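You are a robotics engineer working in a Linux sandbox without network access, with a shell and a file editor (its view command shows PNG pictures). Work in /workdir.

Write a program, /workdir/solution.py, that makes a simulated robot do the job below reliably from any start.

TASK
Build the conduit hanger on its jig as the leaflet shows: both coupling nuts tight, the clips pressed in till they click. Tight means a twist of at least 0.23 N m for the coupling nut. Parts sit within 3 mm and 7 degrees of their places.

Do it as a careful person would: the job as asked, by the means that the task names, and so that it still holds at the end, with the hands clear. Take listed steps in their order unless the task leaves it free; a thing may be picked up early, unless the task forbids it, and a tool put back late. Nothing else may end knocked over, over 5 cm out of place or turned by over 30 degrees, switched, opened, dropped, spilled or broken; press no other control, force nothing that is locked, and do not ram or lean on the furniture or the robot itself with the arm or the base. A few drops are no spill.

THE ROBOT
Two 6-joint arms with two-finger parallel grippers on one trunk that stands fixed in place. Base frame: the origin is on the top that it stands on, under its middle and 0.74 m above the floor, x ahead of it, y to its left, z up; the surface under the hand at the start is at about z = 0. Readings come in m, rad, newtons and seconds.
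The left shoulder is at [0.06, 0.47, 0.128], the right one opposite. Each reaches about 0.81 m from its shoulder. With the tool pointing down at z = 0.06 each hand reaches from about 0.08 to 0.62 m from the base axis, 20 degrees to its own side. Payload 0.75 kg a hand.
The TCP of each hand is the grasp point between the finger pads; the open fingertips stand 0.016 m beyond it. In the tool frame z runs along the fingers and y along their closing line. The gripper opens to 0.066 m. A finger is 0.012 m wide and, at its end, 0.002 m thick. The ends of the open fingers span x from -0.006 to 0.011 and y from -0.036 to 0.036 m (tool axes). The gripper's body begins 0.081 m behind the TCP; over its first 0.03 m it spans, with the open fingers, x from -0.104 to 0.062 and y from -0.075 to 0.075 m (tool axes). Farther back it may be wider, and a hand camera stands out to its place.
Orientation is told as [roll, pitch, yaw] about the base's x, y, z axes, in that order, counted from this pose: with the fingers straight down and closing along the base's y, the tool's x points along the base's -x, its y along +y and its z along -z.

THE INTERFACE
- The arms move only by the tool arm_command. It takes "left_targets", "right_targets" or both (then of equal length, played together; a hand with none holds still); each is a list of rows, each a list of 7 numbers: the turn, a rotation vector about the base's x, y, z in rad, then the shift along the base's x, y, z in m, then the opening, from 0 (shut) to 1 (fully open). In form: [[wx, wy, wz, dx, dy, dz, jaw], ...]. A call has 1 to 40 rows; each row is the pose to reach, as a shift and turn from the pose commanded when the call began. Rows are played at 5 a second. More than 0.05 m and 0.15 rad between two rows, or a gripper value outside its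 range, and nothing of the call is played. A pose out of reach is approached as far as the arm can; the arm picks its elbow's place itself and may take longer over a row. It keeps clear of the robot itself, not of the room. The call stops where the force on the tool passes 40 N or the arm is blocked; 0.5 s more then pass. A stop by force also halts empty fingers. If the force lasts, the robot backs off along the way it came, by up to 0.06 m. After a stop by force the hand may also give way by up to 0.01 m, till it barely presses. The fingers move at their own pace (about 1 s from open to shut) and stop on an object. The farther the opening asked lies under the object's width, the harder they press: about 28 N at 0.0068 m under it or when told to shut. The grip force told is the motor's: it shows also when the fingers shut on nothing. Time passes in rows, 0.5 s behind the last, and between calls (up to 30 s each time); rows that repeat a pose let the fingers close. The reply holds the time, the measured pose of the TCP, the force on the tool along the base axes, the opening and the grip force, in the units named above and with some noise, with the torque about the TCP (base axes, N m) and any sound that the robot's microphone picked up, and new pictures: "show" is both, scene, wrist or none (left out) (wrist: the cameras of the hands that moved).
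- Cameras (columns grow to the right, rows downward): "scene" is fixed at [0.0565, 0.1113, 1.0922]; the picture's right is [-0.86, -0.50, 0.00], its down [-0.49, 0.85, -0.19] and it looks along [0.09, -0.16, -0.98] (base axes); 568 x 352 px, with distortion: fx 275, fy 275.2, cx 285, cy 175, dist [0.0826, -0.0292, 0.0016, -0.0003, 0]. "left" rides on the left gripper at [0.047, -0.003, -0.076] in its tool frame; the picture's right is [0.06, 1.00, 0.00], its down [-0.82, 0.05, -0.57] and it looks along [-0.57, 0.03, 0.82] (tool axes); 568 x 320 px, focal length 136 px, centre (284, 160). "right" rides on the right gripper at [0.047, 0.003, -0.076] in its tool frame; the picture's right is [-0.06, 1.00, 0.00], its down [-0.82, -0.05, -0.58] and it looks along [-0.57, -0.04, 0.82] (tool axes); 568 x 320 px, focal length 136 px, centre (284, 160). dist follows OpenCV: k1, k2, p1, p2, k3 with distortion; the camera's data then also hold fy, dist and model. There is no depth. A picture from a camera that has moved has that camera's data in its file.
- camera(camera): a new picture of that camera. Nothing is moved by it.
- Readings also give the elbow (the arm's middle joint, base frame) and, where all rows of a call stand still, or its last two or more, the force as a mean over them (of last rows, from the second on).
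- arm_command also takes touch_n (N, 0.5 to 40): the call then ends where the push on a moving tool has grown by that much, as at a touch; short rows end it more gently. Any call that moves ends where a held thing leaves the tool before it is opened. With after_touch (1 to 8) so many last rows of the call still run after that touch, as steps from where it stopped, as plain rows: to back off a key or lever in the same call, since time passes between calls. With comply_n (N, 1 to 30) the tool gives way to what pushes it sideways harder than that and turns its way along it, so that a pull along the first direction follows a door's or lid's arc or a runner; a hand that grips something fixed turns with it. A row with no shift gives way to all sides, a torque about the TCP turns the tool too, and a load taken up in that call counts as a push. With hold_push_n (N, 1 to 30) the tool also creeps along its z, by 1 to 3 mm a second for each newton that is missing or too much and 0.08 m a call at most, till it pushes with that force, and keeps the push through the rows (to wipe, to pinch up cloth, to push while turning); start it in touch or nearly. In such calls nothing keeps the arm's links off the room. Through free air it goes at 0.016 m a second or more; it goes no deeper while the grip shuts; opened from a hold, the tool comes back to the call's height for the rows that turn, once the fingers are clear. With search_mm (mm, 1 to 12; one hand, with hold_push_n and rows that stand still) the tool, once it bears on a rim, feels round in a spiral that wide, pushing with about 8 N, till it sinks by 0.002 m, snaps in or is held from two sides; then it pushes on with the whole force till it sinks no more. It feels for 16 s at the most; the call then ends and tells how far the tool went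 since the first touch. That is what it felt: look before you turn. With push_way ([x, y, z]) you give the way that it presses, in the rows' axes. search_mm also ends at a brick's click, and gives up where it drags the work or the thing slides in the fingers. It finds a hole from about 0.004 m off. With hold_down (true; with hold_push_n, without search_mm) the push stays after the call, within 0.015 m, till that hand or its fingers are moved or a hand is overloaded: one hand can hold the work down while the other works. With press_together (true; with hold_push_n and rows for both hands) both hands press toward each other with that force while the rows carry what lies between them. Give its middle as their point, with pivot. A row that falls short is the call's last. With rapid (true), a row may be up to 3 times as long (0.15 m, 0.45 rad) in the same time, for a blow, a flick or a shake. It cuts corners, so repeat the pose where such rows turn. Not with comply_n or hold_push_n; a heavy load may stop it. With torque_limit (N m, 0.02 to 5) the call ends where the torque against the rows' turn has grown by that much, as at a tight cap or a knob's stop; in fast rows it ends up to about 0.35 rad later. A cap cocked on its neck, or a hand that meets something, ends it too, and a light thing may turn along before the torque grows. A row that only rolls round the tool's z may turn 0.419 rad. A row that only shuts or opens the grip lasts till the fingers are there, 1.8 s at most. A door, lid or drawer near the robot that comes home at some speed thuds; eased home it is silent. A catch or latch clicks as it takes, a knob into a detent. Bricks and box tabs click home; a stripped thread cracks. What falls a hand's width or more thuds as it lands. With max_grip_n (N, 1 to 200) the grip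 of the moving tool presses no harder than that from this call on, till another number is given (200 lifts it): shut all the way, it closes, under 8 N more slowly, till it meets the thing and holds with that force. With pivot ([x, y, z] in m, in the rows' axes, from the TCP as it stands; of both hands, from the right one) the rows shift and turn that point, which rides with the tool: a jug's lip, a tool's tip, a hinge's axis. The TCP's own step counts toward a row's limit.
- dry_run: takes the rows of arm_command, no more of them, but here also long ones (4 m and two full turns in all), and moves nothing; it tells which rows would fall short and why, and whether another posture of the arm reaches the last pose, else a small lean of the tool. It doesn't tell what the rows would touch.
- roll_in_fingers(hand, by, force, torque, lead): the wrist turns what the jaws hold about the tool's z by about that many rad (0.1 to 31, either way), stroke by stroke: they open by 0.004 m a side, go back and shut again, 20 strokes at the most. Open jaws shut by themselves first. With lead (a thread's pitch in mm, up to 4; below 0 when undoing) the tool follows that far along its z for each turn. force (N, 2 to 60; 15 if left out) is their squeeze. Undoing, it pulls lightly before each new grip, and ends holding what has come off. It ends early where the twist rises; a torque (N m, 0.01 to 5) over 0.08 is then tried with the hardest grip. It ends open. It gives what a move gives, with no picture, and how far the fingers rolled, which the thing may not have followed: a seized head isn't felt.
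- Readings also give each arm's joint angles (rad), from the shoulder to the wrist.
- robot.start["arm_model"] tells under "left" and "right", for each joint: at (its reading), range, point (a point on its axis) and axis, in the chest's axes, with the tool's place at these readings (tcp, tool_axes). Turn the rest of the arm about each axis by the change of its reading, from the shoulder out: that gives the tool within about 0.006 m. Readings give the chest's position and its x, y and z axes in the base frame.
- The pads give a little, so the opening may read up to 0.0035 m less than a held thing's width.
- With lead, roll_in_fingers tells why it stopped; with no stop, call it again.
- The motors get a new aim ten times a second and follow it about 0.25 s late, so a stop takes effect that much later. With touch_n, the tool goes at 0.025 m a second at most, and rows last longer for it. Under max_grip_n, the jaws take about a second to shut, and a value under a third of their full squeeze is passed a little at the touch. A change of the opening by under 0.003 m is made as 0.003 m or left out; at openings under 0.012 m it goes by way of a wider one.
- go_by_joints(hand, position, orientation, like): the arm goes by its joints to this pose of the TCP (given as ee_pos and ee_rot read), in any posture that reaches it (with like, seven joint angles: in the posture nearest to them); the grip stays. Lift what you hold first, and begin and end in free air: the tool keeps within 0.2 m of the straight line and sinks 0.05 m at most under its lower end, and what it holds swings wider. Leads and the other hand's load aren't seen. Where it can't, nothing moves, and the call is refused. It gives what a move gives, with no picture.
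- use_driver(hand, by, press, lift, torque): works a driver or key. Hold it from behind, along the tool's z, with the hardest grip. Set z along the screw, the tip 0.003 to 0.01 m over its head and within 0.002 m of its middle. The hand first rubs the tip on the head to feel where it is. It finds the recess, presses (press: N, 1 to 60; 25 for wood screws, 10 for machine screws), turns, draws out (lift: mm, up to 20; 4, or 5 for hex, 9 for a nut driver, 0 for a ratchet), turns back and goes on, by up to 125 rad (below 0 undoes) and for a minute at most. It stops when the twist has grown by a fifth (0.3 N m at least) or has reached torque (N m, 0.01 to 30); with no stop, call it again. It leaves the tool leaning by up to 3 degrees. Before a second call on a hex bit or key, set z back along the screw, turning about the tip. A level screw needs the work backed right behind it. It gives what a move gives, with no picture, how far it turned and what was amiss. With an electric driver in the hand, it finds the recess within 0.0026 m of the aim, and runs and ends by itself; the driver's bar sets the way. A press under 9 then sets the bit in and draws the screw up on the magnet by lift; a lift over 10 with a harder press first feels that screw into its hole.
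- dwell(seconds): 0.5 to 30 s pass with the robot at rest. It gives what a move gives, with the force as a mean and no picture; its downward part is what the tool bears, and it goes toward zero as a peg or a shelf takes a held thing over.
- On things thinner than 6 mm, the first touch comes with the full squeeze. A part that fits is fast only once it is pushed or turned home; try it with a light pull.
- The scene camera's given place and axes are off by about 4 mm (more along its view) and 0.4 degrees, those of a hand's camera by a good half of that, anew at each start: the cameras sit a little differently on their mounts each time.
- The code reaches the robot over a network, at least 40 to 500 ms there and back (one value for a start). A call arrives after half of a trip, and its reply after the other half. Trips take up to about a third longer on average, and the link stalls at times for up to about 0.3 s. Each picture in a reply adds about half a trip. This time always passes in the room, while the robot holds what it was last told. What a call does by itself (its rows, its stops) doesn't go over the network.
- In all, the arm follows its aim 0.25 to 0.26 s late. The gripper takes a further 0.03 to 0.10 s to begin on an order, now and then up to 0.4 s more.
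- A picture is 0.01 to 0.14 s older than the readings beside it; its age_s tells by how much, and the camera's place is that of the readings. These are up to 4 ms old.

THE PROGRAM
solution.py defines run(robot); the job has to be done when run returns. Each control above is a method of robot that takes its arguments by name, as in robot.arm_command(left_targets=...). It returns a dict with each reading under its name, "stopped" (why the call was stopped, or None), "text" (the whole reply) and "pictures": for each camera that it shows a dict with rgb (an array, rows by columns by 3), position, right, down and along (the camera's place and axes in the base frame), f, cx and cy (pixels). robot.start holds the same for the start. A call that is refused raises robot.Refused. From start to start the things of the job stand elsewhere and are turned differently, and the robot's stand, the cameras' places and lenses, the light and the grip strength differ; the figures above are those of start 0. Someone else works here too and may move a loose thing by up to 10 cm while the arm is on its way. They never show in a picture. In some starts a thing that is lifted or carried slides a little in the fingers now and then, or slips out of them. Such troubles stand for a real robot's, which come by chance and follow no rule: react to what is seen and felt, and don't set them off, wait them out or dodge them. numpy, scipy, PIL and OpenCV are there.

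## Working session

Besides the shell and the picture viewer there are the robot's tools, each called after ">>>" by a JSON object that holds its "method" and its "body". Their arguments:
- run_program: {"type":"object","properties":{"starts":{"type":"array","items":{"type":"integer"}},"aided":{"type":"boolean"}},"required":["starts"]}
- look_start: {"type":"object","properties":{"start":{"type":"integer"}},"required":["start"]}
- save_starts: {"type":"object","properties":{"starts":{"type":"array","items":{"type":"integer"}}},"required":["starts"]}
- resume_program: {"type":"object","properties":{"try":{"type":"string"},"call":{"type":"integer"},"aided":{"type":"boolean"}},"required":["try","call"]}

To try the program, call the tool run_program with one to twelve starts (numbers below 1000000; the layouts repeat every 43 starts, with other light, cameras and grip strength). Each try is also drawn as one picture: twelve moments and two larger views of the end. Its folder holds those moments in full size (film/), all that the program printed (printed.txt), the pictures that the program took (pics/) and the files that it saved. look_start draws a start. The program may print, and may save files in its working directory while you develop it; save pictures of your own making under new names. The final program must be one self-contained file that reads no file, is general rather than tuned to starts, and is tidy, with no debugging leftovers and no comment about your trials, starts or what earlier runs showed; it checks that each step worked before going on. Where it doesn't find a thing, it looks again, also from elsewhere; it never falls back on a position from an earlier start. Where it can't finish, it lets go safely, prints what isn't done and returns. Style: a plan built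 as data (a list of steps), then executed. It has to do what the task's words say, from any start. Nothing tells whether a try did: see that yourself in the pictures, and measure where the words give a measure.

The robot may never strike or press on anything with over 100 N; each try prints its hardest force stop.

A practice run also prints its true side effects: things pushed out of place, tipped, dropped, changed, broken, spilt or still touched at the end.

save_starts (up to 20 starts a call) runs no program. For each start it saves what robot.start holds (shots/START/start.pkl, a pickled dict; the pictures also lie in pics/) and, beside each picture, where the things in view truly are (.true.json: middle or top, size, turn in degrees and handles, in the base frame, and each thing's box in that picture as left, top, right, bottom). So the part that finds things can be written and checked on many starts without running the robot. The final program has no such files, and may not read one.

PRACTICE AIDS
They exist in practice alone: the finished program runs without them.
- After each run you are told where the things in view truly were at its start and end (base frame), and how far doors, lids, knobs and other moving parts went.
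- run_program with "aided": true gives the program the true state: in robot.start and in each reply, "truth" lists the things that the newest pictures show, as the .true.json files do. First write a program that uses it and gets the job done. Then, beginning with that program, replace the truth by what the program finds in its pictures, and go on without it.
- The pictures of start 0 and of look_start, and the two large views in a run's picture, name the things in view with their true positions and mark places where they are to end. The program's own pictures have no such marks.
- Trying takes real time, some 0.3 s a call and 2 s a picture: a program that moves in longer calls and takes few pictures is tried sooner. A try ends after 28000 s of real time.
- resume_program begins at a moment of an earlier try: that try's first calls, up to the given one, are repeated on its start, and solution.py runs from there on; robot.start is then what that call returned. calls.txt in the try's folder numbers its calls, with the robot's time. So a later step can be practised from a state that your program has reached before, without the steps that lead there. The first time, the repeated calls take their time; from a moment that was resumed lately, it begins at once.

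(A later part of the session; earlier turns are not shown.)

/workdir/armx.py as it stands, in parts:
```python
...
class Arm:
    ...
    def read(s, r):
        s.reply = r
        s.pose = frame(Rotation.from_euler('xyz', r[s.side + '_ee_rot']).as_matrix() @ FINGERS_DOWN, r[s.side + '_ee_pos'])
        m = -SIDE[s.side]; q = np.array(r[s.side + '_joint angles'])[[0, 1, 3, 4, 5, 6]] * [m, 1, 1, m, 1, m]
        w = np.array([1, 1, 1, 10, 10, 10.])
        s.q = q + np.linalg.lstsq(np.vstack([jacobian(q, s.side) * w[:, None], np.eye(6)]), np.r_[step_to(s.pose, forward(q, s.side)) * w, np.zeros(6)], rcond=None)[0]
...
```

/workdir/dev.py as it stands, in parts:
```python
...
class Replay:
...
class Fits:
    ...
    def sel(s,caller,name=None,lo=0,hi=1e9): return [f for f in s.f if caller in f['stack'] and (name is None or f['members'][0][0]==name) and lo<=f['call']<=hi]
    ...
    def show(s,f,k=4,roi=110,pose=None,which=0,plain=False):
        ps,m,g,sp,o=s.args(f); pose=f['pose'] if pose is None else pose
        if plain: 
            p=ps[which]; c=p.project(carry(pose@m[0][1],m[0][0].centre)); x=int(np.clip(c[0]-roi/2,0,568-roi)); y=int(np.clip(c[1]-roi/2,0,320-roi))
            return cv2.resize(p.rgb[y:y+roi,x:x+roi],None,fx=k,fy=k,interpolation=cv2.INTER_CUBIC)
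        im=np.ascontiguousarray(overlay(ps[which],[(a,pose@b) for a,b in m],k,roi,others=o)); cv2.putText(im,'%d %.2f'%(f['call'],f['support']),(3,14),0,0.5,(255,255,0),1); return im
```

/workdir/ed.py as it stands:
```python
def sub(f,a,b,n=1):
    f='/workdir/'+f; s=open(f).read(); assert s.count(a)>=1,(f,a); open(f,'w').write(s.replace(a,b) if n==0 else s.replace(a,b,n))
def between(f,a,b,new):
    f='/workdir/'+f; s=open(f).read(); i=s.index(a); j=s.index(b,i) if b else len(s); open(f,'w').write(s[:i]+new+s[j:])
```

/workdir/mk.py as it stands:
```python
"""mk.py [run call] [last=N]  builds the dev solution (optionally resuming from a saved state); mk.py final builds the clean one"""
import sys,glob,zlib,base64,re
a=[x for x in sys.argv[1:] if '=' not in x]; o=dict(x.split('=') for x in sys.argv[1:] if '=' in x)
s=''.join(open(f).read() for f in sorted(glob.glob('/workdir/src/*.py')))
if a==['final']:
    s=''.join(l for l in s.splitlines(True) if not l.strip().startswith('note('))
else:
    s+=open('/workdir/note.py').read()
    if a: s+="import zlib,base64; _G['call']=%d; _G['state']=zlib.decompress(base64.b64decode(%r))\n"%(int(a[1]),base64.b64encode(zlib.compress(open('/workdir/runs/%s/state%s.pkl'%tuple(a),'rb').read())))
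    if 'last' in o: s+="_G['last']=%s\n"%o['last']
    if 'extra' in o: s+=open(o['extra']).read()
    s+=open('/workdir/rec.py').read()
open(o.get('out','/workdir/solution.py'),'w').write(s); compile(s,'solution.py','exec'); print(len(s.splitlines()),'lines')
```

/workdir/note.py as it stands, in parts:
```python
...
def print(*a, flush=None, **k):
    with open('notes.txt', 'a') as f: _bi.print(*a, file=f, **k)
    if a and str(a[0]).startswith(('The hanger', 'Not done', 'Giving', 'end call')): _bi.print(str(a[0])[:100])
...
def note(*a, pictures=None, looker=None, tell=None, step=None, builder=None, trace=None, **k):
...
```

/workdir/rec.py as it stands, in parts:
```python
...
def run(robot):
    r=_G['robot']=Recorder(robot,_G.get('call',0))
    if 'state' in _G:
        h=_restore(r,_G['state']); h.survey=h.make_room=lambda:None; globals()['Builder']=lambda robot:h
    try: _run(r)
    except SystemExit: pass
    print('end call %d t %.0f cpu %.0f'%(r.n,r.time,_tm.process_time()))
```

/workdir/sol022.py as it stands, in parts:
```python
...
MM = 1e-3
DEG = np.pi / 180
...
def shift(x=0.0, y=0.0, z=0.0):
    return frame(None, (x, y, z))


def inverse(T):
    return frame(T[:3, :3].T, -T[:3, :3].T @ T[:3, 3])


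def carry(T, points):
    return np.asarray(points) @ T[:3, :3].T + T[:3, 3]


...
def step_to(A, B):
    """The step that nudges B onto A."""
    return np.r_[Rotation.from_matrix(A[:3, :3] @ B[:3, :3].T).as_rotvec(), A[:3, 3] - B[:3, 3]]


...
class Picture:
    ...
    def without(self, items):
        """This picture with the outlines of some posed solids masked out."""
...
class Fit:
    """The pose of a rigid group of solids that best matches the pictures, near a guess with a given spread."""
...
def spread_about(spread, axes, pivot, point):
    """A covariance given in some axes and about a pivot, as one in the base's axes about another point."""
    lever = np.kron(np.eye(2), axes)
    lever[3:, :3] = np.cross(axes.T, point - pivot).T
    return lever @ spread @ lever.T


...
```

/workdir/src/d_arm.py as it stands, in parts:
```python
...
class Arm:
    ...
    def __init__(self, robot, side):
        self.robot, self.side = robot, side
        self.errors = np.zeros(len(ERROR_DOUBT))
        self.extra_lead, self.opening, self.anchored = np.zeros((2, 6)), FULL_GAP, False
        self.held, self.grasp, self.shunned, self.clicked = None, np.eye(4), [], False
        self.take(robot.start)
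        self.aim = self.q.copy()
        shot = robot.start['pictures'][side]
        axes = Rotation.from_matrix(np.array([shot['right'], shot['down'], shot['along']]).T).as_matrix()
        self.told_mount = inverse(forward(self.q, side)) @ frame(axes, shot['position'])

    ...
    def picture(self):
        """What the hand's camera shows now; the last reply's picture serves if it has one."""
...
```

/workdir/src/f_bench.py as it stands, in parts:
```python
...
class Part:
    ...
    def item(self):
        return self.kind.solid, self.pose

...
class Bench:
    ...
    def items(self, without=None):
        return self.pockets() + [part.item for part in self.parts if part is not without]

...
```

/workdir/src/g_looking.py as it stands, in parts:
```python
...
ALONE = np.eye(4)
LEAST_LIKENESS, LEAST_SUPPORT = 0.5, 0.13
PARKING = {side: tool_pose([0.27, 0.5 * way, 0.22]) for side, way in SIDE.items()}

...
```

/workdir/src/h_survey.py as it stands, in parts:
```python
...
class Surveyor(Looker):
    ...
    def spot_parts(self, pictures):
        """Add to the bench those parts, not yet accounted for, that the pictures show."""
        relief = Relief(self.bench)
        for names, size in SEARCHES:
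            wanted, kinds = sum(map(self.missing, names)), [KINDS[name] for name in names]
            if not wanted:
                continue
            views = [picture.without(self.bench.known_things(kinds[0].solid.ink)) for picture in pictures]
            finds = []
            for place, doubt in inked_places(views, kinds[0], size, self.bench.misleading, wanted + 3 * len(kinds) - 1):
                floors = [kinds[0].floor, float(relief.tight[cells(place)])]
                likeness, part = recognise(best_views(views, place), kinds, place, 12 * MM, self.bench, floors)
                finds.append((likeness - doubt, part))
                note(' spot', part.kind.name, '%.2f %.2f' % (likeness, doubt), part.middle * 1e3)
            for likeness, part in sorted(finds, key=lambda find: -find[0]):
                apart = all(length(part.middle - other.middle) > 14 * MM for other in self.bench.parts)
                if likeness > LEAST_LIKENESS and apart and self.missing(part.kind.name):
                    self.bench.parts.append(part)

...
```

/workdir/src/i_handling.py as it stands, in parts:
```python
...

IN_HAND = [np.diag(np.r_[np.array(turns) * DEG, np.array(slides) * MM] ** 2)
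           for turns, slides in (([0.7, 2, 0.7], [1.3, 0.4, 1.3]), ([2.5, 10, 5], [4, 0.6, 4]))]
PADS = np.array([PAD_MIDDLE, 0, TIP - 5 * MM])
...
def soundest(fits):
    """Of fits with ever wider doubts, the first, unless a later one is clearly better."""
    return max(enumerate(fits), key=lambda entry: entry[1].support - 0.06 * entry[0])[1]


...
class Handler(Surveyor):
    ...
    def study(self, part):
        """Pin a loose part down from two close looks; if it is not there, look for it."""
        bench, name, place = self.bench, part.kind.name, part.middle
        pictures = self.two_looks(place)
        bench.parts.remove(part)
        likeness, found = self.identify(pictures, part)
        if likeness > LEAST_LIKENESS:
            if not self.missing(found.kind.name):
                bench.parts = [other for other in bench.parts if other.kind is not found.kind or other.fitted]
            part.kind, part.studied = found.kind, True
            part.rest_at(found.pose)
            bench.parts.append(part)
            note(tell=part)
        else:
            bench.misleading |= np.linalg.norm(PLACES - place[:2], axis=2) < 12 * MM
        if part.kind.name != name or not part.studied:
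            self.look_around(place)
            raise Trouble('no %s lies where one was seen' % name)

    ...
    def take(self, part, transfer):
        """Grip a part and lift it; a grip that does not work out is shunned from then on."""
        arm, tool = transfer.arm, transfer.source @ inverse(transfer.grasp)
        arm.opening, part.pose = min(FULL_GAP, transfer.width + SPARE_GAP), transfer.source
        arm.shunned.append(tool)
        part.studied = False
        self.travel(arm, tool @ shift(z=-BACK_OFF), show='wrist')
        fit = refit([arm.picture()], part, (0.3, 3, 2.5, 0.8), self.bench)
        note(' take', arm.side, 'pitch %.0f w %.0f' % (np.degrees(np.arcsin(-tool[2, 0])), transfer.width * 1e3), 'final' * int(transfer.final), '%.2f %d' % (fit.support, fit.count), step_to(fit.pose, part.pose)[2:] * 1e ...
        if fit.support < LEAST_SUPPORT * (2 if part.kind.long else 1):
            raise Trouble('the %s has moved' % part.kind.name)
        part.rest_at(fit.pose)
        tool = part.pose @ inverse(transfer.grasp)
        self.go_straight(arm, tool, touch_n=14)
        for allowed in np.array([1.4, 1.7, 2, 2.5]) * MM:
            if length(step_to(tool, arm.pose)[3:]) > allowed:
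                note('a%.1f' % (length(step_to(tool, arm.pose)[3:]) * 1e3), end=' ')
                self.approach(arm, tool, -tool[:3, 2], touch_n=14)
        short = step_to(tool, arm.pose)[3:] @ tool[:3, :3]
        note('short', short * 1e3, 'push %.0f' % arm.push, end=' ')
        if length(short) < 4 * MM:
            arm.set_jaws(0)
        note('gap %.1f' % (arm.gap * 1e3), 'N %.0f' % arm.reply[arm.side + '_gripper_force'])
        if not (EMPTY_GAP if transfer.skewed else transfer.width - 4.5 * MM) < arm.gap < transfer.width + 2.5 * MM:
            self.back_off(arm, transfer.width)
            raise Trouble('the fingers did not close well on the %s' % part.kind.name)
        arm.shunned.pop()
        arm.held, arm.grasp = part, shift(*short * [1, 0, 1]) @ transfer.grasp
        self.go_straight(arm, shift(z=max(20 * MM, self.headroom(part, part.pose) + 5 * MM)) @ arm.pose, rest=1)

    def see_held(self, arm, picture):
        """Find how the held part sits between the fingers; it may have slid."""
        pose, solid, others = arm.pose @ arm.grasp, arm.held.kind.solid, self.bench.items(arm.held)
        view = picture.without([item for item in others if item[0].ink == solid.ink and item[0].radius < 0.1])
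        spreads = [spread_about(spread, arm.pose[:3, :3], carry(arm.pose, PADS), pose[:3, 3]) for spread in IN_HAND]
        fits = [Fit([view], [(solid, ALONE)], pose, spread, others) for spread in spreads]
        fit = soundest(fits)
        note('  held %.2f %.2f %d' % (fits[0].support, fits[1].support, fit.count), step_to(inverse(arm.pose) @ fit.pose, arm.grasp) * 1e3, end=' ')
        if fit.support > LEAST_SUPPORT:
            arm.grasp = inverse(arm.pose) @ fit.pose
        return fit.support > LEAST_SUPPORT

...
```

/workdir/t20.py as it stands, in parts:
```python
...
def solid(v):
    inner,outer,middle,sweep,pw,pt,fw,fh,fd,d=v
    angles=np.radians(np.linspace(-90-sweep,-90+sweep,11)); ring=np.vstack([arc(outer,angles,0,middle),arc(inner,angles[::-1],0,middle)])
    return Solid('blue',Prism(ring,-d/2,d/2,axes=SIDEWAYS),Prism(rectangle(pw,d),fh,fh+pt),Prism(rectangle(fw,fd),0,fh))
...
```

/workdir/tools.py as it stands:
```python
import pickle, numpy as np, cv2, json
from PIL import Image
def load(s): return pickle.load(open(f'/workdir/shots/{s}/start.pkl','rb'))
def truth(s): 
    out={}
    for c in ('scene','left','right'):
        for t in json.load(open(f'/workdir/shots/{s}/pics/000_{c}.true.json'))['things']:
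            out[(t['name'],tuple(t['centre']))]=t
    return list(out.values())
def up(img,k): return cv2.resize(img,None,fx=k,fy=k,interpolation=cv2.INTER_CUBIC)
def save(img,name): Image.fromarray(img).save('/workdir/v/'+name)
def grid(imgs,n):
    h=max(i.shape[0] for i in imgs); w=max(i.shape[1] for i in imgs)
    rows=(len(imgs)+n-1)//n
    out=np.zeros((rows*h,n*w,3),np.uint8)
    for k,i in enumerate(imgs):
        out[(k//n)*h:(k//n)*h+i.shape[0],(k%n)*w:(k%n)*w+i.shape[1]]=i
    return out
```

```bash
cd /workdir; python - <<'EOF'
from ed import *
sub('src/g_looking.py',"LEAST_LIKENESS, LEAST_SUPPORT = 0.5, 0.13\n","LEAST_SUPPORT, LEAST_LIKENESS = 0.13, {'far': 0.6, 'close': 0.47}\n")
sub('src/h_survey.py',"likeness > LEAST_LIKENESS and","likeness > LEAST_LIKENESS['far'] and")
sub('src/i_handling.py',"likeness > LEAST_LIKENESS:","likeness > LEAST_LIKENESS['close']:")
sub('rec.py',"print('end call %d t %.0f cpu %.0f'%(r.n,r.time,_tm.process_time()))","import resource; print('end call %d t %.0f cpu %.0f MB %d'%(r.n,r.time,_tm.process_time(),resource.getrusage(0).ru_maxrss/1024))")
EOF
python mk.py; cat > t39.py <<'EOF'
import sys,os
os.environ['OMP_NUM_THREADS']='1'
from dev import Replay
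r=Replay(sys.argv[1]); os.makedirs('/tmp/rpx',exist_ok=True); os.chdir('/tmp/rpx'); os.system('rm -f notes.txt')
g={'__name__':'sol'}; exec(compile(open('/workdir/solution.py').read(),'solution.py','exec'),g); g['run'](r)
EOF
python t39.py 022_start0; tail -22 /tmp/rpx/notes.txt | cut -c1-200; free -m
```

```text
2083 lines
 spot coupling nut 0.78 0.00 [404 50 9.1]
 spot bolt 0.44 0.30 [161 -653 6.4]
 spot coupling nut 0.52 0.30 [-56 396 8.3]
 spot coupling nut 0.47 0.00 [291 -90 15]
str 1.8 1.8; sad 0.0 0.0; sad 1.0 1.0; squ 0.0 0.0; squ 1.0 1.0; sma 0.3 0.3; sma 0.4 0.4; lar 1.0 1.0; lar 1.0 1.0; bol 0.0 0.0; bol 0.0 0.0; cou 1.0 1.0; cou 0.0 0.0; 
== step 0 bolt call 41 t 153 cpu 51
 study bolt rest 0 1.26 [60 61 61] [-0.0 -0.2 -21 0.0 0.0 0.0] [311 415 24] [0.1 0.2 -0.0]
   truth [309 420  24] 68.0 0 mine [311 415 24]
 take left pitch 0 w 10 final 0.63 67 [-7.2 0.2 -0.3 -0.1] a1.6 short [-0.2 1.0 -0.3] push -0 gap 8.0 N 28
  held 0.51 0.64 33 [1.5 -91 6.2 -1.7 0.0 -2.5] seat 0.67 227 [0.1 0.4 0.2 0.1]
  held 0.73 0.78 33 [-1.3 2.6 0.2 0.1 0.0 -0.2] seat 0.54 211 [-0.1 0.5 0.2 0.2]
h1.1 h0.7 lower 2.7 aimed 0.9 push 2>10 [2.3 -1.3 -0.2]
   truth [280 175  42] 149.0 0 mine [279 170 42]
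  sits 0.74 0.84 56 [4.7 22 -20 -0.4 0.2 -0.1]

== step 1 bolt call 61 t 226 cpu 53
 study bolt rest 0 1.34 [67 67 67] [-1.1 1.3 7.6 -0.0 -0.0 -0.0] [213 427 24] [-0.2 0.2 0.1]
   truth [211 431  24] 157.0 0 mine [213 427 24]
 take left pitch -15 w 10 final 0.59 53 [1.8 -0.3 -0.4 -0.1] short [-0.2 0.4 0.6] push 2 gap 8.0 N 28
  held 0.66 0.64 19 [-0.2 -17 -0.1 -1.0 -0.0 -0.3] seat 0.71 163 [0.0 -0.1 -0.4 -0.0]
  held 0.63 0.64 19 [1.2 27 0.1 0.0 0.0 -0.4] seat 0.66 171 [0.1 -0.1 -0.5 -0.1]
h1.3 h1.6 h1.3 h0.8 lower 3.5 aimed -3.2 push 0>7 [-0.1 -0.0 0.3]
               total        used        free      shared  buff/cache   available
Mem:            3987         337        3269          13         605        3650
Swap:              0           0           0Traceback (most recent call last):
  File "/workdir/t39.py", line 5, in <module>
    g={'__name__':'sol'}; exec(compile(open('/workdir/solution.py').read(),'solution.py','exec'),g); g['run'](r)
                                                                                                     ~~~~~~~~^^^
  File "solution.py", line 2081, in run
    try: _run(r)
         ~~~~^^^
  File "solution.py", line 2021, in run
    builder.build()
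    ~~~~~~~~~~~~~^^
  File "solution.py", line 2002, in build
    self.carry_out(step)
    ~~~~~~~~~~~~~~^^^^^^
  File "solution.py", line 1983, in carry_out
    self.fit(part, step)
    ~~~~~~~~^^^^^^^^^^^^
  File "solution.py", line 1973, in fit
    picture = self.let_go(arm, getattr(self, step.method)(arm, step, transfer.target))
                               ~~~~~~~~~~~~~~~~~~~~~~~~~~^^^^^^^^^^^^^^^^^^^^^^^^^^^^
  File "solution.py", line 1947, in lay
    return shift(z=-step.short * MM) @ self.seat(arm, target, step.entry * MM)
                                       ~~~~~~~~~^^^^^^^^^^^^^^^^^^^^^^^^^^^^^^
  File "solution.py", line 1731, in seat
    seen = self.sight_seat(arm, target, 3 + attempt)
  File "solution.py", line 1710, in sight_seat
    bench, part, picture = self.bench, arm.held, arm.picture()
                                                 ~~~~~~~~~~~^^
  File "solution.py", line 711, in picture
    shot = self.reply['pictures'][self.side]
           ~~~~~~~~~~~~~~~~~~~~~~^^^^^^^^^^^
KeyError: 'left'
```

```bash
cd /workdir; cat > t40.py <<'EOF'
from dev import *
ims=[]
for run in ('022_start0','022_start3','022_start5','022_start8'):
    F=Fits(run); L=[f for f in F.sel('sight_seat','bolt') if 'see_held' in f['stack']]
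    for a,b in zip(L[::2],L[1::2]):
        tool=F.p[a['pics'][0][0]]['tool']; s=''
        for f in (a,b): s+=' | %.2f %d %s'%(f['support'],f['count'],(step_to(inverse(tool)@f['pose'],inverse(tool)@f['guess'])[[1,3,5]]*1e3).round(1))
        print(run,a['call'],s)
    a,b=L[:2]; ims+=[F.show(a,4,76,plain=True),F.show(a,4,76),F.show(b,4,76)]
save(grid(ims[:12],6),'a.png')
EOF
python t40.py
```

```text
022_start0 51  | 0.52 41 [-11.5  -0.3  -0.1] | 0.58 31 [-81.3  -2.2  -1.1]
022_start0 52  | 0.76 33 [11.8  0.1 -0.2] | 0.74 35 [13.7  0.1  0. ]
022_start0 68  | 0.63 19 [-18.8  -1.1  -0.3] | 0.63 19 [-30.4  -0.6  -1.7]
022_start0 69  | 0.64 19 [30.1  0.1 -0.3] | 0.64 19 [28.7  0.2 -0.7]
022_start3 49  | 0.57 45 [-15.1  -0.4  -0.4] | 0.59 44 [-24.6  -0.1  -1.3]
022_start3 50  | 0.63 41 [-38.   -1.6  -0.3] | 0.66 40 [-44.7  -1.4  -1. ]
022_start3 67  | 0.74 28 [ 9.2 -0.5 -0.4] | 0.73 27 [10.7 -0.3 -0.7]
022_start3 68  | 0.70 28 [-2.1 -0.  -0.2] | 0.69 27 [ 0.2  0.2 -0.4]
022_start5 48  | 0.67 14 [14.4 -0.6  0. ] | 0.70 14 [10.  -1.4  1.2]
022_start5 49  | 0.70 15 [-2.  -0.2  0.2] | 0.83 12 [-5.2 -0.8  1.2]
022_start5 78  | 0.65 15 [-4.8 -0.6 -0.4] | 0.67 15 [-2.4 -0.4 -0.6]
022_start5 79  | 0.69 19 [-4.  -0.1 -0.2] | 0.69 18 [-3.7 -0.1 -0.2]
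022_start8 49  | 0.40 25 [31.3 -0.8 -0.5] | 0.38 26 [28.6 -0.6 -1.2]
022_start8 50  | 0.27 24 [ 1.6 -0.1 -0.4] | 0.28 26 [-6.5  0.5 -2.4]
022_start8 71  | 0.39 53 [-4.7 -0.6 -0.4] | 0.52 52 [-72.1  -3.6  -0.3]
022_start8 72  | 0.55 51 [0.7 0.1 0.2] | 0.54 53 [0.2 0.1 0.1]
022_start8 82  | 0.49 51 [7.6 0.  0.4] | 0.55 50 [30.4 -0.3  1.8]
022_start8 91  | 0.44 50 [22.7  0.3 -0.4] | 0.44 53 [76.9  0.3  0.6]
```

View /workdir/v/a.png

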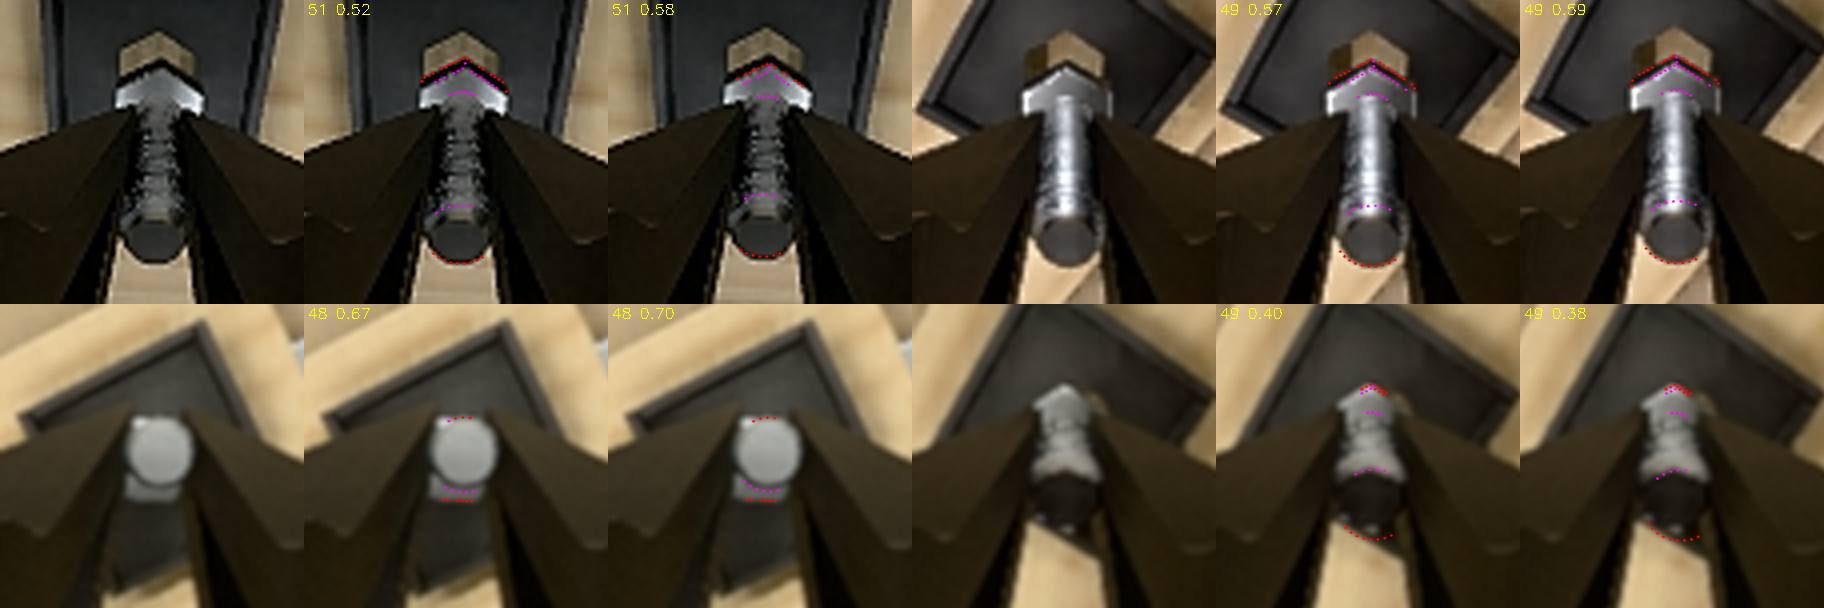

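```bash
cd /workdir; python - <<'EOF'
from ed import *
sub('src/i_handling.py',"    return max(enumerate(fits), key=lambda entry: entry[1].support - 0.06 * entry[0])[1]","""    margin = 0.9 / np.sqrt(fits[0].count + 10)
    return fits[np.argmax([fit.support - margin * index ** 0.3 for index, fit in enumerate(fits)])]""")
between('src/i_handling.py',"        pose, solid, others = arm.pose @ arm.grasp","        if fit.support > LEAST_SUPPORT:\n            arm.grasp",'''        solid, others, fits = arm.held.kind.solid, self.bench.items(arm.held), []
        view = picture.without([item for item in others if item[0].ink == solid.ink and item[0].radius < 0.1])
        for grasp, doubt in ((arm.first_grasp, FIRM_GRASP), (arm.grasp, FIRM_GRASP), (arm.grasp, SLIPPED_GRASP)):
            pose = arm.pose @ grasp
            spread = spread_about(doubt, arm.pose[:3, :3], carry(arm.pose, PADS), pose[:3, 3])
            fits.append(Fit([view], [(solid, ALONE)], pose, spread, others))
        fit = soundest(fits)
        note('  held %.2f %.2f %.2f #%d %d' % (*[f.support for f in fits], fits.index(fit), fit.count), step_to(inverse(arm.pose) @ fit.pose, arm.first_grasp) * 1e3, end=' ')
''')
between('src/i_handling.py',"IN_HAND = [","PADS =",'''FIRM_GRASP = np.diag(np.r_[np.array([0.7, 2, 0.7]) * DEG, np.array([1.3, 0.4, 1.3]) * MM] ** 2)
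SLIPPED_GRASP = np.diag(np.r_[np.array([2.5, 10, 5]) * DEG, np.array([4, 0.6, 4]) * MM] ** 2)
''')
sub('src/i_handling.py',"        arm.held, arm.grasp = part, shift(*short * [1, 0, 1]) @ transfer.grasp\n","        arm.held = part\n        arm.grasp = arm.first_grasp = shift(*short * [1, 0, 1]) @ transfer.grasp\n")
sub('src/d_arm.py',"self.held, self.grasp, self.shunned, self.clicked = None, np.eye(4), [], False","self.held, self.grasp, self.first_grasp, self.shunned, self.clicked = None, np.eye(4), np.eye(4), [], False")
EOF
python mk.py; python t39.py 022_start0 2>&1 | tail -1; grep held /tmp/rpx/notes.txt | cut -c1-200
```

```text
2087 lines
KeyError: 'left'
  held 0.51 0.51 0.64 #0 41 [1.6 -12 0.4 -0.3 0.0 0.0] seat 0.68 223 [0.1 0.3 0.2 0.1]
  held 0.64 0.66 0.73 #0 35 [-1.0 -52 0.3 -2.2 0.0 0.1] seat 0.54 211 [-0.1 0.5 0.2 0.2]
  held 0.66 0.66 0.64 #0 19 [-0.2 -17 -0.1 -1.0 -0.0 -0.3] seat 0.71 163 [0.0 -0.1 -0.4 -0.0]
  held 0.64 0.63 0.64 #0 19 [1.1 12 0.1 -0.9 0.0 -0.7] seat 0.66 171 [0.1 -0.1 -0.5 -0.1]
```

>>> {"method": "run_program", "body": {"starts": [44,45,47,49,50,52,53,54,55,56], "aided": true}}

```text
start 44: the program ran to its end; ended at 1521 s after 633 calls; force stops 0; side effects: none; picture: runs/023_start44/film.png
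truly, at the start (base frame, m): slotted strut middle [0.392, 0.167, 0.011], turned -101.0 degrees; hex bolt middle [0.193, 0.152, 0.024], turned 98.0 degrees; square washer middle [0.289, 0.442, 0.017], turned -89.0 degrees; saddle washer middle [0.18, 0.305, 0.008], turned 50.0 degrees; hex bolt middle [0.089, 0.132, 0.024], turned 72.0 degrees; square washer middle [0.29, 0.37, 0.017], turned -89.0 degrees; saddle washer middle [0.433, 0.37, 0.008], turned 24.0 degrees; coupling nut middle [0.104, -0.152, 0.009], turned 106.0 degrees; coupling nut middle [0.175, -0.173, 0.009], turned 63.0 degrees; small conduit clip middle [0.414, -0.196, 0.015], turned -118.0 degrees; large conduit clip middle [0.441, -0.247, 0.018], turned -102.0 degrees; large conduit clip middle [0.371, -0.359, 0.011], turned 92.0 degrees; small conduit clip middle [0.179, -0.066, 0.011], turned 122.0 degrees; washer holder middle [0.29, 0.406, 0.007], turned -89.0 degrees; clip holder middle [0.35, -0.2, 0.008], turned -90.0 degrees; spanner middle [0.439, -0.187, 0.005], turned -87.0 degrees
truly, at the end (base frame, m): slotted strut middle [0.28, 0.099, 0.041], turned -90.0 degrees; square washer middle [0.28, -0.025, 0.027], turned 90.0 degrees; saddle washer middle [0.28, 0.224, 0.049], turned -90.0 degrees; hex bolt middle [0.28, -0.025, 0.042], turned 145.0 degrees; saddle washer middle [0.279, -0.025, 0.049], turned 89.0 degrees; coupling nut middle [0.28, -0.025, 0.072], turned -89.0 degrees; coupling nut middle [0.28, 0.225, 0.072], turned -16.0 degrees; small conduit clip middle [0.28, 0.024, 0.061], turned -92.0 degrees; large conduit clip middle [0.28, 0.124, 0.064], turned 90.0 degrees; large conduit clip middle [0.28, 0.074, 0.064], turned -90.0 degrees; small conduit clip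 middle [0.28, 0.174, 0.061], turned -89.0 degrees; washer holder middle [0.29, 0.406, 0.007], turned -89.0 degrees; clip holder middle [0.347, -0.2, 0.008], turned -90.0 degrees; spanner middle [0.439, -0.187, 0.005], turned -87.0 degrees
The hanger is built.
end call 633 t 1521 cpu 128 MB 201

start 45: the program ran to its end; ended at 1426 s after 573 calls; force stops 0; side effects: none; picture: runs/023_start45/film.png
truly, at the start (base frame, m): slotted strut middle [0.387, 0.057, 0.011], turned -87.0 degrees; hex bolt middle [0.144, 0.038, 0.024], turned 9.0 degrees; square washer middle [0.3, 0.43, 0.017], turned -87.0 degrees; saddle washer middle [0.578, 0.294, 0.008], turned -106.0 degrees; hex bolt middle [0.126, 0.331, 0.024], turned 123.0 degrees; square washer middle [0.304, 0.358, 0.017], turned -87.0 degrees; saddle washer middle [0.2, 0.33, 0.008], turned 152.0 degrees; coupling nut middle [0.249, -0.363, 0.009], turned 165.0 degrees; coupling nut middle [0.178, -0.01, 0.009], turned 68.0 degrees; small conduit clip middle [0.184, -0.259, 0.011], turned 75.0 degrees; large conduit clip middle [0.422, -0.4, 0.011], turned -94.0 degrees; large conduit clip middle [0.208, -0.17, 0.011], turned -46.0 degrees; small conduit clip middle [0.269, -0.425, 0.011], turned -101.0 degrees; washer holder middle [0.302, 0.394, 0.007], turned -87.0 degrees; clip holder middle [0.35, -0.25, 0.008], turned -90.0 degrees; spanner middle [0.431, -0.227, 0.005], turned -92.0 degrees
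truly, at the end (base frame, m): slotted strut middle [0.28, 0.05, 0.041], turned 90.0 degrees; square washer middle [0.28, -0.075, 0.027], turned 90.0 degrees; saddle washer middle [0.279, -0.074, 0.049], turned -91.0 degrees; hex bolt middle [0.28, -0.075, 0.042], turned -32.0 degrees; saddle washer middle [0.281, 0.175, 0.049], turned 90.0 degrees; coupling nut middle [0.28, -0.075, 0.072], turned -86.0 degrees; coupling nut middle [0.28, 0.175, 0.072], turned 97.0 degrees; small conduit clip middle [0.28, 0.125, 0.061], turned -90.0 degrees; large conduit clip middle [0.28, 0.025, 0.064], turned 90.0 degrees; large conduit clip middle [0.28, 0.075, 0.064], turned -90.0 degrees; small conduit clip middle [0.28, -0.025, 0.061], turned 90.0 degrees; washer holder middle [0.302, 0.394, 0.007], turned -87.0 degrees; clip holder middle [0.35, -0.25, 0.008], turned -90.0 degrees; spanner middle [0.431, -0.227, 0.005], turned -92.0 degrees
The hanger is built.
end call 573 t 1425 cpu 122 MB 200

start 47: the program ran to its end; ended at 1452 s after 578 calls; force stops 0; side effects: none; picture: runs/023_start47/film.png
truly, at the start (base frame, m): slotted strut middle [0.361, 0.112, 0.011], turned 90.0 degrees; hex bolt middle [0.423, 0.203, 0.024], turned -40.0 degrees; square washer middle [0.283, 0.382, 0.017], turned -100.0 degrees; saddle washer middle [0.314, 0.47, 0.008], turned 103.0 degrees; hex bolt middle [0.414, 0.138, 0.024], turned -175.0 degrees; square washer middle [0.27, 0.312, 0.017], turned -100.0 degrees; saddle washer middle [0.125, 0.131, 0.008], turned -2.0 degrees; coupling nut middle [0.271, -0.249, 0.009], turned 119.0 degrees; coupling nut middle [0.451, -0.065, 0.009], turned -22.0 degrees; small conduit clip middle [0.451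, -0.146, 0.016], turned -136.0 degrees; large conduit clip middle [0.418, -0.214, 0.015], turned -37.0 degrees; large conduit clip middle [0.213, -0.326, 0.011], turned -169.0 degrees; small conduit clip middle [0.286, -0.426, 0.011], turned 36.0 degrees; clip holder middle [0.35, -0.25, 0.008], turned -90.0 degrees; spanner middle [0.446, -0.218, 0.005], turned -77.0 degrees; washer holder middle [0.276, 0.347, 0.007], turned -100.0 degrees
truly, at the end (base frame, m): slotted strut middle [0.28, 0.051, 0.041], turned -90.0 degrees; hex bolt middle [0.28, -0.075, 0.042], turned -94.0 degrees; square washer middle [0.28, -0.075, 0.027], turned -90.0 degrees; saddle washer middle [0.28, -0.075, 0.049], turned 90.0 degrees; saddle washer middle [0.28, 0.175, 0.049], turned -90.0 degrees; coupling nut middle [0.28, -0.075, 0.072], turned 31.0 degrees; coupling nut middle [0.28, 0.175, 0.072], turned 152.0 degrees; small conduit clip middle [0.28, 0.126, 0.061], turned -91.0 degrees; large conduit clip middle [0.28, 0.076, 0.064], turned -90.0 degrees; large conduit clip middle [0.28, 0.026, 0.064], turned -91.0 degrees; small conduit clip middle [0.28, -0.024, 0.061], turned 90.0 degrees; washer holder middle [0.276, 0.347, 0.007], turned -100.0 degrees; clip holder middle [0.35, -0.25, 0.008], turned -90.0 degrees; spanner middle [0.446, -0.218, 0.005], turned -77.0 degrees
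The hanger is built.
end call 578 t 1451 cpu 122 MB 201

start 49: the program ran to its end; ended at 2000 s after 623 calls; force stops 0; side effects: none; picture: runs/023_start49/film.png
truly, at the start (base frame, m): slotted strut middle [0.329, -0.048, 0.011], turned 88.0 degrees; hex bolt middle [0.153, -0.032, 0.024], turned 69.0 degrees; square washer middle [0.24, 0.241, 0.017], turned -117.0 degrees; saddle washer middle [0.442, 0.185, 0.008], turned 36.0 degrees; hex bolt middle [0.387, -0.115, 0.024], turned -66.0 degrees; square washer middle [0.208, 0.177, 0.017], turned -117.0 degrees; saddle washer middle [0.359, 0.237, 0.008], turned 11.0 degrees; coupling nut middle [0.346, -0.232, 0.009], turned 31.0 degrees; coupling nut middle [0.232, -0.397, 0.009], turned -26.0 degrees; small conduit clip middle [0.231, -0.449, 0.011], turned 5.0 degrees; large conduit clip middle [0.046, -0.315, 0.011], turned -145.0 degrees; large conduit clip middle [0.417, -0.294, 0.011], turned -112.0 degrees; small conduit clip middle [0.066, -0.201, 0.011], turned -88.0 degrees; washer holder middle [0.224, 0.209, 0.007], turned -117.0 degrees; clip holder middle [0.3, -0.4, 0.008], turned -90.0 degrees; conduit hanger leaflet middle [0.59, -0.136, 0.133], turned -83.0 degrees
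truly, at the end (base frame, m): slotted strut middle [0.329, -0.048, 0.011], turned 88.0 degrees; hex bolt middle [0.23, 0.025, 0.042], turned -28.0 degrees; square washer middle [0.24, 0.241, 0.017], turned -117.0 degrees; saddle washer middle [0.442, 0.185, 0.008], turned 36.0 degrees; hex bolt middle [0.387, -0.115, 0.024], turned -66.0 degrees; square washer middle [0.208, 0.177, 0.017], turned -117.0 degrees; saddle washer middle [0.359, 0.237, 0.008], turned 11.0 degrees; coupling nut middle [0.346, -0.232, 0.009], turned 31.0 degrees; coupling nut middle [0.232, -0.397, 0.009], turned -26.0 degrees; small conduit clip middle [0.231, -0.449, 0.011], turned 5.0 degrees; large conduit clip middle [0.046, -0.315, 0.011], turned -145.0 degrees; large conduit clip middle [0.417, -0.294, 0.011], turned -112.0 degrees; small conduit clip middle [0.066, -0.201, 0.011], turned -88.0 degrees; clip holder middle [0.3, -0.4, 0.008], turned -90.0 degrees; spanner middle [0.398, -0.421, 0.005], turned -86.0 degrees; washer holder middle [0.224, 0.209, 0.007], turned -117.0 degrees
Giving up: the bolt at +125 mm did not work out.
Not done: the bolt at +125 mm; the square washer at -125 mm; the square washer at +125 mm; the strut
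end call 623 t 2000 cpu 324 MB 198

start 50: the program ran to its end; ended at 1568 s after 635 calls; force stops 0; side effects: none; picture: runs/023_start50/film.png
truly, at the start (base frame, m): slotted strut middle [0.395, 0.05, 0.011], turned -90.0 degrees; hex bolt middle [0.218, 0.265, 0.024], turned 19.0 degrees; square washer middle [0.444, 0.324, 0.017], turned -82.0 degrees; saddle washer middle [0.218, 0.351, 0.008], turned 144.0 degrees; hex bolt middle [0.462, 0.182, 0.024], turned 63.0 degrees; square washer middle [0.453, 0.253, 0.017], turned -82.0 degrees; saddle washer middle [0.461, 0.105, 0.008], turned -82.0 degrees; coupling nut middle [0.344, 0.132, 0.009], turned -56.0 degrees; coupling nut middle [0.457, -0.12, 0.009], turned -93.0 degrees; small conduit clip middle [0.467, 0.029, 0.011], turned 120.0 degrees; large conduit clip middle [0.184, -0.007, 0.011], turned -180.0 degrees; large conduit clip middle [0.161, -0.341, 0.011], turned 60.0 degrees; small conduit clip middle [0.411, -0.228, 0.014], turned 73.0 degrees; clip holder middle [0.35, -0.25, 0.008], turned -90.0 degrees; conduit hanger leaflet middle [0.62, 0.031, 0.133], turned -92.0 degrees; spanner middle [0.436, -0.262, 0.005], turned -90.0 degrees
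truly, at the end (base frame, m): slotted strut middle [0.28, 0.05, 0.041], turned -90.0 degrees; square washer middle [0.28, -0.075, 0.027], turned -91.0 degrees; saddle washer middle [0.28, 0.174, 0.049], turned 90.0 degrees; hex bolt middle [0.28, -0.075, 0.042], turned -95.0 degrees; saddle washer middle [0.279, -0.075, 0.049], turned -90.0 degrees; coupling nut middle [0.28, 0.175, 0.072], turned -86.0 degrees; coupling nut middle [0.28, -0.075, 0.072], turned -31.0 degrees; small conduit clip middle [0.28, 0.125, 0.061], turned -90.0 degrees; large conduit clip middle [0.28, 0.075, 0.064], turned -90.0 degrees; large conduit clip middle [0.28, 0.025, 0.064], turned 90.0 degrees; small conduit clip middle [0.279, -0.025, 0.061], turned 90.0 degrees; clip holder middle [0.35, -0.25, 0.008], turned -90.0 degrees; spanner middle [0.436, -0.262, 0.005], turned -90.0 degrees; washer holder middle [0.448, 0.289, 0.007], turned -82.0 degrees
The hanger is built.
end call 635 t 1568 cpu 118 MB 200

start 52: the program ran to its end; ended at 2112 s after 781 calls; force stops 0; side effects: none; picture: runs/023_start52/film.png
truly, at the start (base frame, m): slotted strut middle [0.313, 0.104, 0.011], turned -92.0 degrees; hex bolt middle [0.098, 0.35, 0.024], turned 162.0 degrees; square washer middle [0.291, 0.403, 0.017], turned -127.0 degrees; saddle washer middle [0.399, 0.277, 0.008], turned -174.0 degrees; hex bolt middle [0.124, 0.291, 0.024], turned -55.0 degrees; square washer middle [0.248, 0.345, 0.017], turned -127.0 degrees; saddle washer middle [0.388, 0.36, 0.008], turned 15.0 degrees; coupling nut middle [0.369, -0.039, 0.009], turned -104.0 degrees; coupling nut middle [0.188, -0.344, 0.009], turned -172.0 degrees; small conduit clip middle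 [0.236, -0.225, 0.011], turned -39.0 degrees; large conduit clip middle [0.403, 0.04, 0.011], turned 154.0 degrees; large conduit clip middle [0.044, -0.231, 0.011], turned 110.0 degrees; small conduit clip middle [0.153, -0.172, 0.011], turned 61.0 degrees; spanner middle [0.395, -0.182, 0.005], turned -82.0 degrees; clip holder middle [0.3, -0.25, 0.008], turned -90.0 degrees; conduit hanger leaflet middle [0.567, 0.087, 0.133], turned -85.0 degrees
truly, at the end (base frame, m): slotted strut middle [0.229, 0.05, 0.041], turned 90.0 degrees; hex bolt middle [0.229, -0.075, 0.042], turned -90.0 degrees; square washer middle [0.229, -0.075, 0.027], turned -90.0 degrees; saddle washer middle [0.23, 0.175, 0.049], turned -90.0 degrees; saddle washer middle [0.229, -0.075, 0.049], turned -90.0 degrees; coupling nut middle [0.23, 0.175, 0.072], turned -32.0 degrees; coupling nut middle [0.188, -0.344, 0.009], turned -172.0 degrees; small conduit clip middle [0.236, -0.225, 0.011], turned -39.0 degrees; large conduit clip middle [0.403, 0.04, 0.011], turned 154.0 degrees; large conduit clip middle [0.044, -0.231, 0.011], turned 110.0 degrees; small conduit clip middle [0.153, -0.172, 0.011], turned 61.0 degrees; washer holder middle [0.27, 0.374, 0.007], turned -127.0 degrees; clip holder middle [0.3, -0.25, 0.008], turned -90.0 degrees; spanner middle [0.395, -0.182, 0.005], turned -82.0 degrees
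Giving up: the coupling nut at +125 mm did not work out.
Not done: the coupling nut at +125 mm; the small clip at -75 mm; the large clip at -25 mm; the large
end call 781 t 2112 cpu 235 MB 197

start 53: the program ran to its end; ended at 1447 s after 641 calls; force stops 0; side effects: none; picture: runs/023_start53/film.png
truly, at the start (base frame, m): slotted strut middle [0.389, -0.139, 0.011], turned -94.0 degrees; hex bolt middle [0.525, 0.148, 0.024], turned -138.0 degrees; square washer middle [0.336, 0.191, 0.017], turned -83.0 degrees; saddle washer middle [0.217, 0.109, 0.008], turned -84.0 degrees; hex bolt middle [0.415, 0.054, 0.024], turned -117.0 degrees; square washer middle [0.345, 0.12, 0.017], turned -83.0 degrees; saddle washer middle [0.164, 0.244, 0.008], turned 123.0 degrees; coupling nut middle [0.29, -0.504, 0.009], turned -88.0 degrees; coupling nut middle [0.282, -0.426, 0.009], turned 126.0 degrees; small conduit clip middle [0.193, -0.214, 0.011], turned 125.0 degrees; large conduit clip middle [0.46, -0.103, 0.011], turned -93.0 degrees; large conduit clip middle [0.406, -0.352, 0.011], turned 83.0 degrees; small conduit clip middle [0.052, -0.271, 0.011], turned -85.0 degrees; washer holder middle [0.34, 0.156, 0.007], turned -83.0 degrees; spanner middle [0.461, -0.363, 0.005], turned -87.0 degrees; clip holder middle [0.35, -0.45, 0.008], turned -90.0 degrees
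truly, at the end (base frame, m): slotted strut middle [0.28, -0.15, 0.041], turned -90.0 degrees; square washer middle [0.28, -0.275, 0.027], turned -91.0 degrees; saddle washer middle [0.28, -0.025, 0.049], turned -91.0 degrees; square washer middle [0.28, -0.025, 0.027], turned 0.0 degrees; saddle washer middle [0.28, -0.275, 0.049], turned 89.0 degrees; coupling nut middle [0.28, -0.275, 0.072], turned -108.0 degrees; coupling nut middle [0.28, -0.025, 0.072], turned -30.0 degrees; small conduit clip middle [0.28, -0.075, 0.061], turned -91.0 degrees; large conduit clip middle [0.28, -0.125, 0.064], turned -90.0 degrees; large conduit clip middle [0.28, -0.175, 0.064], turned -90.0 degrees; small conduit clip middle [0.28, -0.225, 0.061], turned 90.0 degrees; clip holder middle [0.35, -0.45, 0.008], turned -90.0 degrees; spanner middle [0.461, -0.363, 0.005], turned -87.0 degrees; washer holder middle [0.34, 0.156, 0.007], turned -83.0 degrees
The hanger is built.
end call 641 t 1447 cpu 130 MB 199

start 54: the program ran to its end; ended at 1674 s after 696 calls; force stops 0; side effects: none; picture: runs/023_start54/film.png
truly, at the start (base frame, m): slotted strut middle [0.364, 0.047, 0.011], turned -108.0 degrees; hex bolt middle [0.088, 0.304, 0.024], turned -158.0 degrees; square washer middle [0.336, 0.327, 0.017], turned -85.0 degrees; saddle washer middle [0.373, 0.417, 0.008], turned 103.0 degrees; hex bolt middle [0.126, -0.077, 0.024], turned -12.0 degrees; square washer middle [0.343, 0.255, 0.017], turned -85.0 degrees; saddle washer middle [0.447, 0.273, 0.008], turned 49.0 degrees; coupling nut middle [0.062, -0.277, 0.009], turned -77.0 degrees; coupling nut middle [0.077, -0.049, 0.009], turned -42.0 degrees; small conduit clip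 middle [0.139, -0.249, 0.011], turned -106.0 degrees; large conduit clip middle [0.199, -0.373, 0.011], turned -66.0 degrees; large conduit clip middle [0.121, -0.165, 0.011], turned 21.0 degrees; small conduit clip middle [0.383, -0.367, 0.015], turned -114.0 degrees; conduit hanger leaflet middle [0.559, -0.109, 0.133], turned -91.0 degrees; clip holder middle [0.3, -0.3, 0.008], turned -90.0 degrees; washer holder middle [0.34, 0.291, 0.007], turned -85.0 degrees
truly, at the end (base frame, m): slotted strut middle [0.23, 0.0, 0.041], turned 90.0 degrees; hex bolt middle [0.23, -0.125, 0.042], turned -93.0 degrees; square washer middle [0.23, -0.126, 0.027], turned -90.0 degrees; saddle washer middle [0.23, -0.125, 0.049], turned -90.0 degrees; saddle washer middle [0.231, 0.124, 0.049], turned 89.0 degrees; coupling nut middle [0.23, -0.125, 0.072], turned 92.0 degrees; coupling nut middle [0.23, 0.125, 0.072], turned -32.0 degrees; small conduit clip middle [0.23, 0.075, 0.061], turned -90.0 degrees; large conduit clip middle [0.23, -0.025, 0.064], turned -88.0 degrees; large conduit clip middle [0.23, 0.025, 0.064], turned 90.0 degrees; small conduit clip middle [0.23, -0.075, 0.061], turned 91.0 degrees; spanner middle [0.374, -0.333, 0.005], turned -92.0 degrees; clip holder middle [0.3, -0.3, 0.008], turned -90.0 degrees; washer holder middle [0.339, 0.291, 0.007], turned -85.0 degrees
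The hanger is built.
end call 696 t 1674 cpu 150 MB 200

start 55: the program ran to its end; ended at 1664 s after 680 calls; force stops 0; side effects: none; picture: runs/023_start55/film.png
truly, at the start (base frame, m): slotted strut middle [0.357, -0.047, 0.011], turned -93.0 degrees; hex bolt middle [0.141, -0.052, 0.024], turned -42.0 degrees; square washer middle [0.357, 0.305, 0.017], turned -109.0 degrees; saddle washer middle [0.469, 0.231, 0.008], turned 114.0 degrees; hex bolt middle [0.063, -0.042, 0.024], turned 14.0 degrees; square washer middle [0.333, 0.237, 0.017], turned -109.0 degrees; saddle washer middle [0.116, 0.198, 0.008], turned -5.0 degrees; coupling nut middle [0.416, -0.201, 0.009], turned 115.0 degrees; coupling nut middle [0.135, -0.364, 0.009], turned -105.0 degrees; small conduit clip middle [0.357, -0.24, 0.011], turned -164.0 degrees; large conduit clip middle [0.232, -0.267, 0.011], turned 153.0 degrees; large conduit clip middle [0.246, -0.478, 0.011], turned -159.0 degrees; small conduit clip middle [0.22, -0.392, 0.011], turned -180.0 degrees; washer holder middle [0.345, 0.271, 0.007], turned -109.0 degrees; clip holder middle [0.3, -0.35, 0.008], turned -90.0 degrees; conduit hanger leaflet middle [0.58, -0.129, 0.133], turned -83.0 degrees
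truly, at the end (base frame, m): slotted strut middle [0.23, -0.049, 0.041], turned -90.0 degrees; square washer middle [0.23, -0.175, 0.027], turned -91.0 degrees; saddle washer middle [0.23, -0.175, 0.049], turned 90.0 degrees; saddle washer middle [0.231, 0.075, 0.049], turned -90.0 degrees; coupling nut middle [0.23, 0.075, 0.072], turned 145.0 degrees; coupling nut middle [0.23, -0.175, 0.072], turned 148.0 degrees; small conduit clip middle [0.231, 0.026, 0.061], turned -90.0 degrees; large conduit clip middle [0.23, -0.024, 0.064], turned -90.0 degrees; large conduit clip middle [0.23, -0.074, 0.064], turned -90.0 degrees; small conduit clip middle [0.23, -0.124, 0.061], turned -90.0 degrees; clip holder middle [0.3, -0.35, 0.008], turned -90.0 degrees; spanner middle [0.393, -0.382, 0.005], turned -86.0 degrees; washer holder middle [0.345, 0.271, 0.007], turned -109.0 degrees
The hanger is built.
end call 680 t 1664 cpu 129 MB 199

start 56: the program ran to its end; ended at 1358 s after 575 calls; force stops 0; side effects: none; picture: runs/023_start56/film.png
truly, at the start (base frame, m): slotted strut middle [0.428, -0.063, 0.011], turned -99.0 degrees; hex bolt middle [0.117, -0.04, 0.024], turned -79.0 degrees; square washer middle [0.331, 0.322, 0.017], turned -121.0 degrees; saddle washer middle [0.145, 0.334, 0.008], turned 176.0 degrees; hex bolt middle [0.452, 0.128, 0.024], turned 130.0 degrees; square washer middle [0.294, 0.26, 0.017], turned -121.0 degrees; saddle washer middle [0.369, 0.138, 0.008], turned -23.0 degrees; coupling nut middle [0.136, -0.14, 0.009], turned 24.0 degrees; coupling nut middle [0.35, -0.157, 0.009], turned -141.0 degrees; small conduit clip middle [0.492, -0.346, 0.011], turned -33.0 degrees; large conduit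 clip middle [0.246, -0.484, 0.011], turned -4.0 degrees; large conduit clip middle [0.085, -0.233, 0.011], turned -145.0 degrees; small conduit clip middle [0.415, -0.282, 0.011], turned -27.0 degrees; clip holder middle [0.35, -0.35, 0.008], turned -90.0 degrees; spanner middle [0.457, -0.365, 0.005], turned -106.0 degrees; washer holder middle [0.312, 0.291, 0.007], turned -121.0 degrees
truly, at the end (base frame, m): slotted strut middle [0.28, -0.05, 0.041], turned -90.0 degrees; square washer middle [0.28, -0.175, 0.027], turned 90.0 degrees; saddle washer middle [0.279, -0.175, 0.049], turned -90.0 degrees; saddle washer middle [0.28, 0.075, 0.049], turned -90.0 degrees; coupling nut middle [0.28, -0.175, 0.072], turned -96.0 degrees; coupling nut middle [0.28, 0.075, 0.072], turned 27.0 degrees; small conduit clip middle [0.28, -0.125, 0.061], turned -89.0 degrees; large conduit clip middle [0.28, -0.075, 0.064], turned 90.0 degrees; large conduit clip middle [0.28, -0.025, 0.064], turned -90.0 degrees; small conduit clip middle [0.28, 0.025, 0.061], turned 90.0 degrees; clip holder middle [0.35, -0.35, 0.008], turned -90.0 degrees; washer holder middle [0.312, 0.291, 0.007], turned -121.0 degrees; spanner middle [0.457, -0.365, 0.005], turned -106.0 degrees
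The hanger is built.
end call 575 t 1358 cpu 130 MB 196
```

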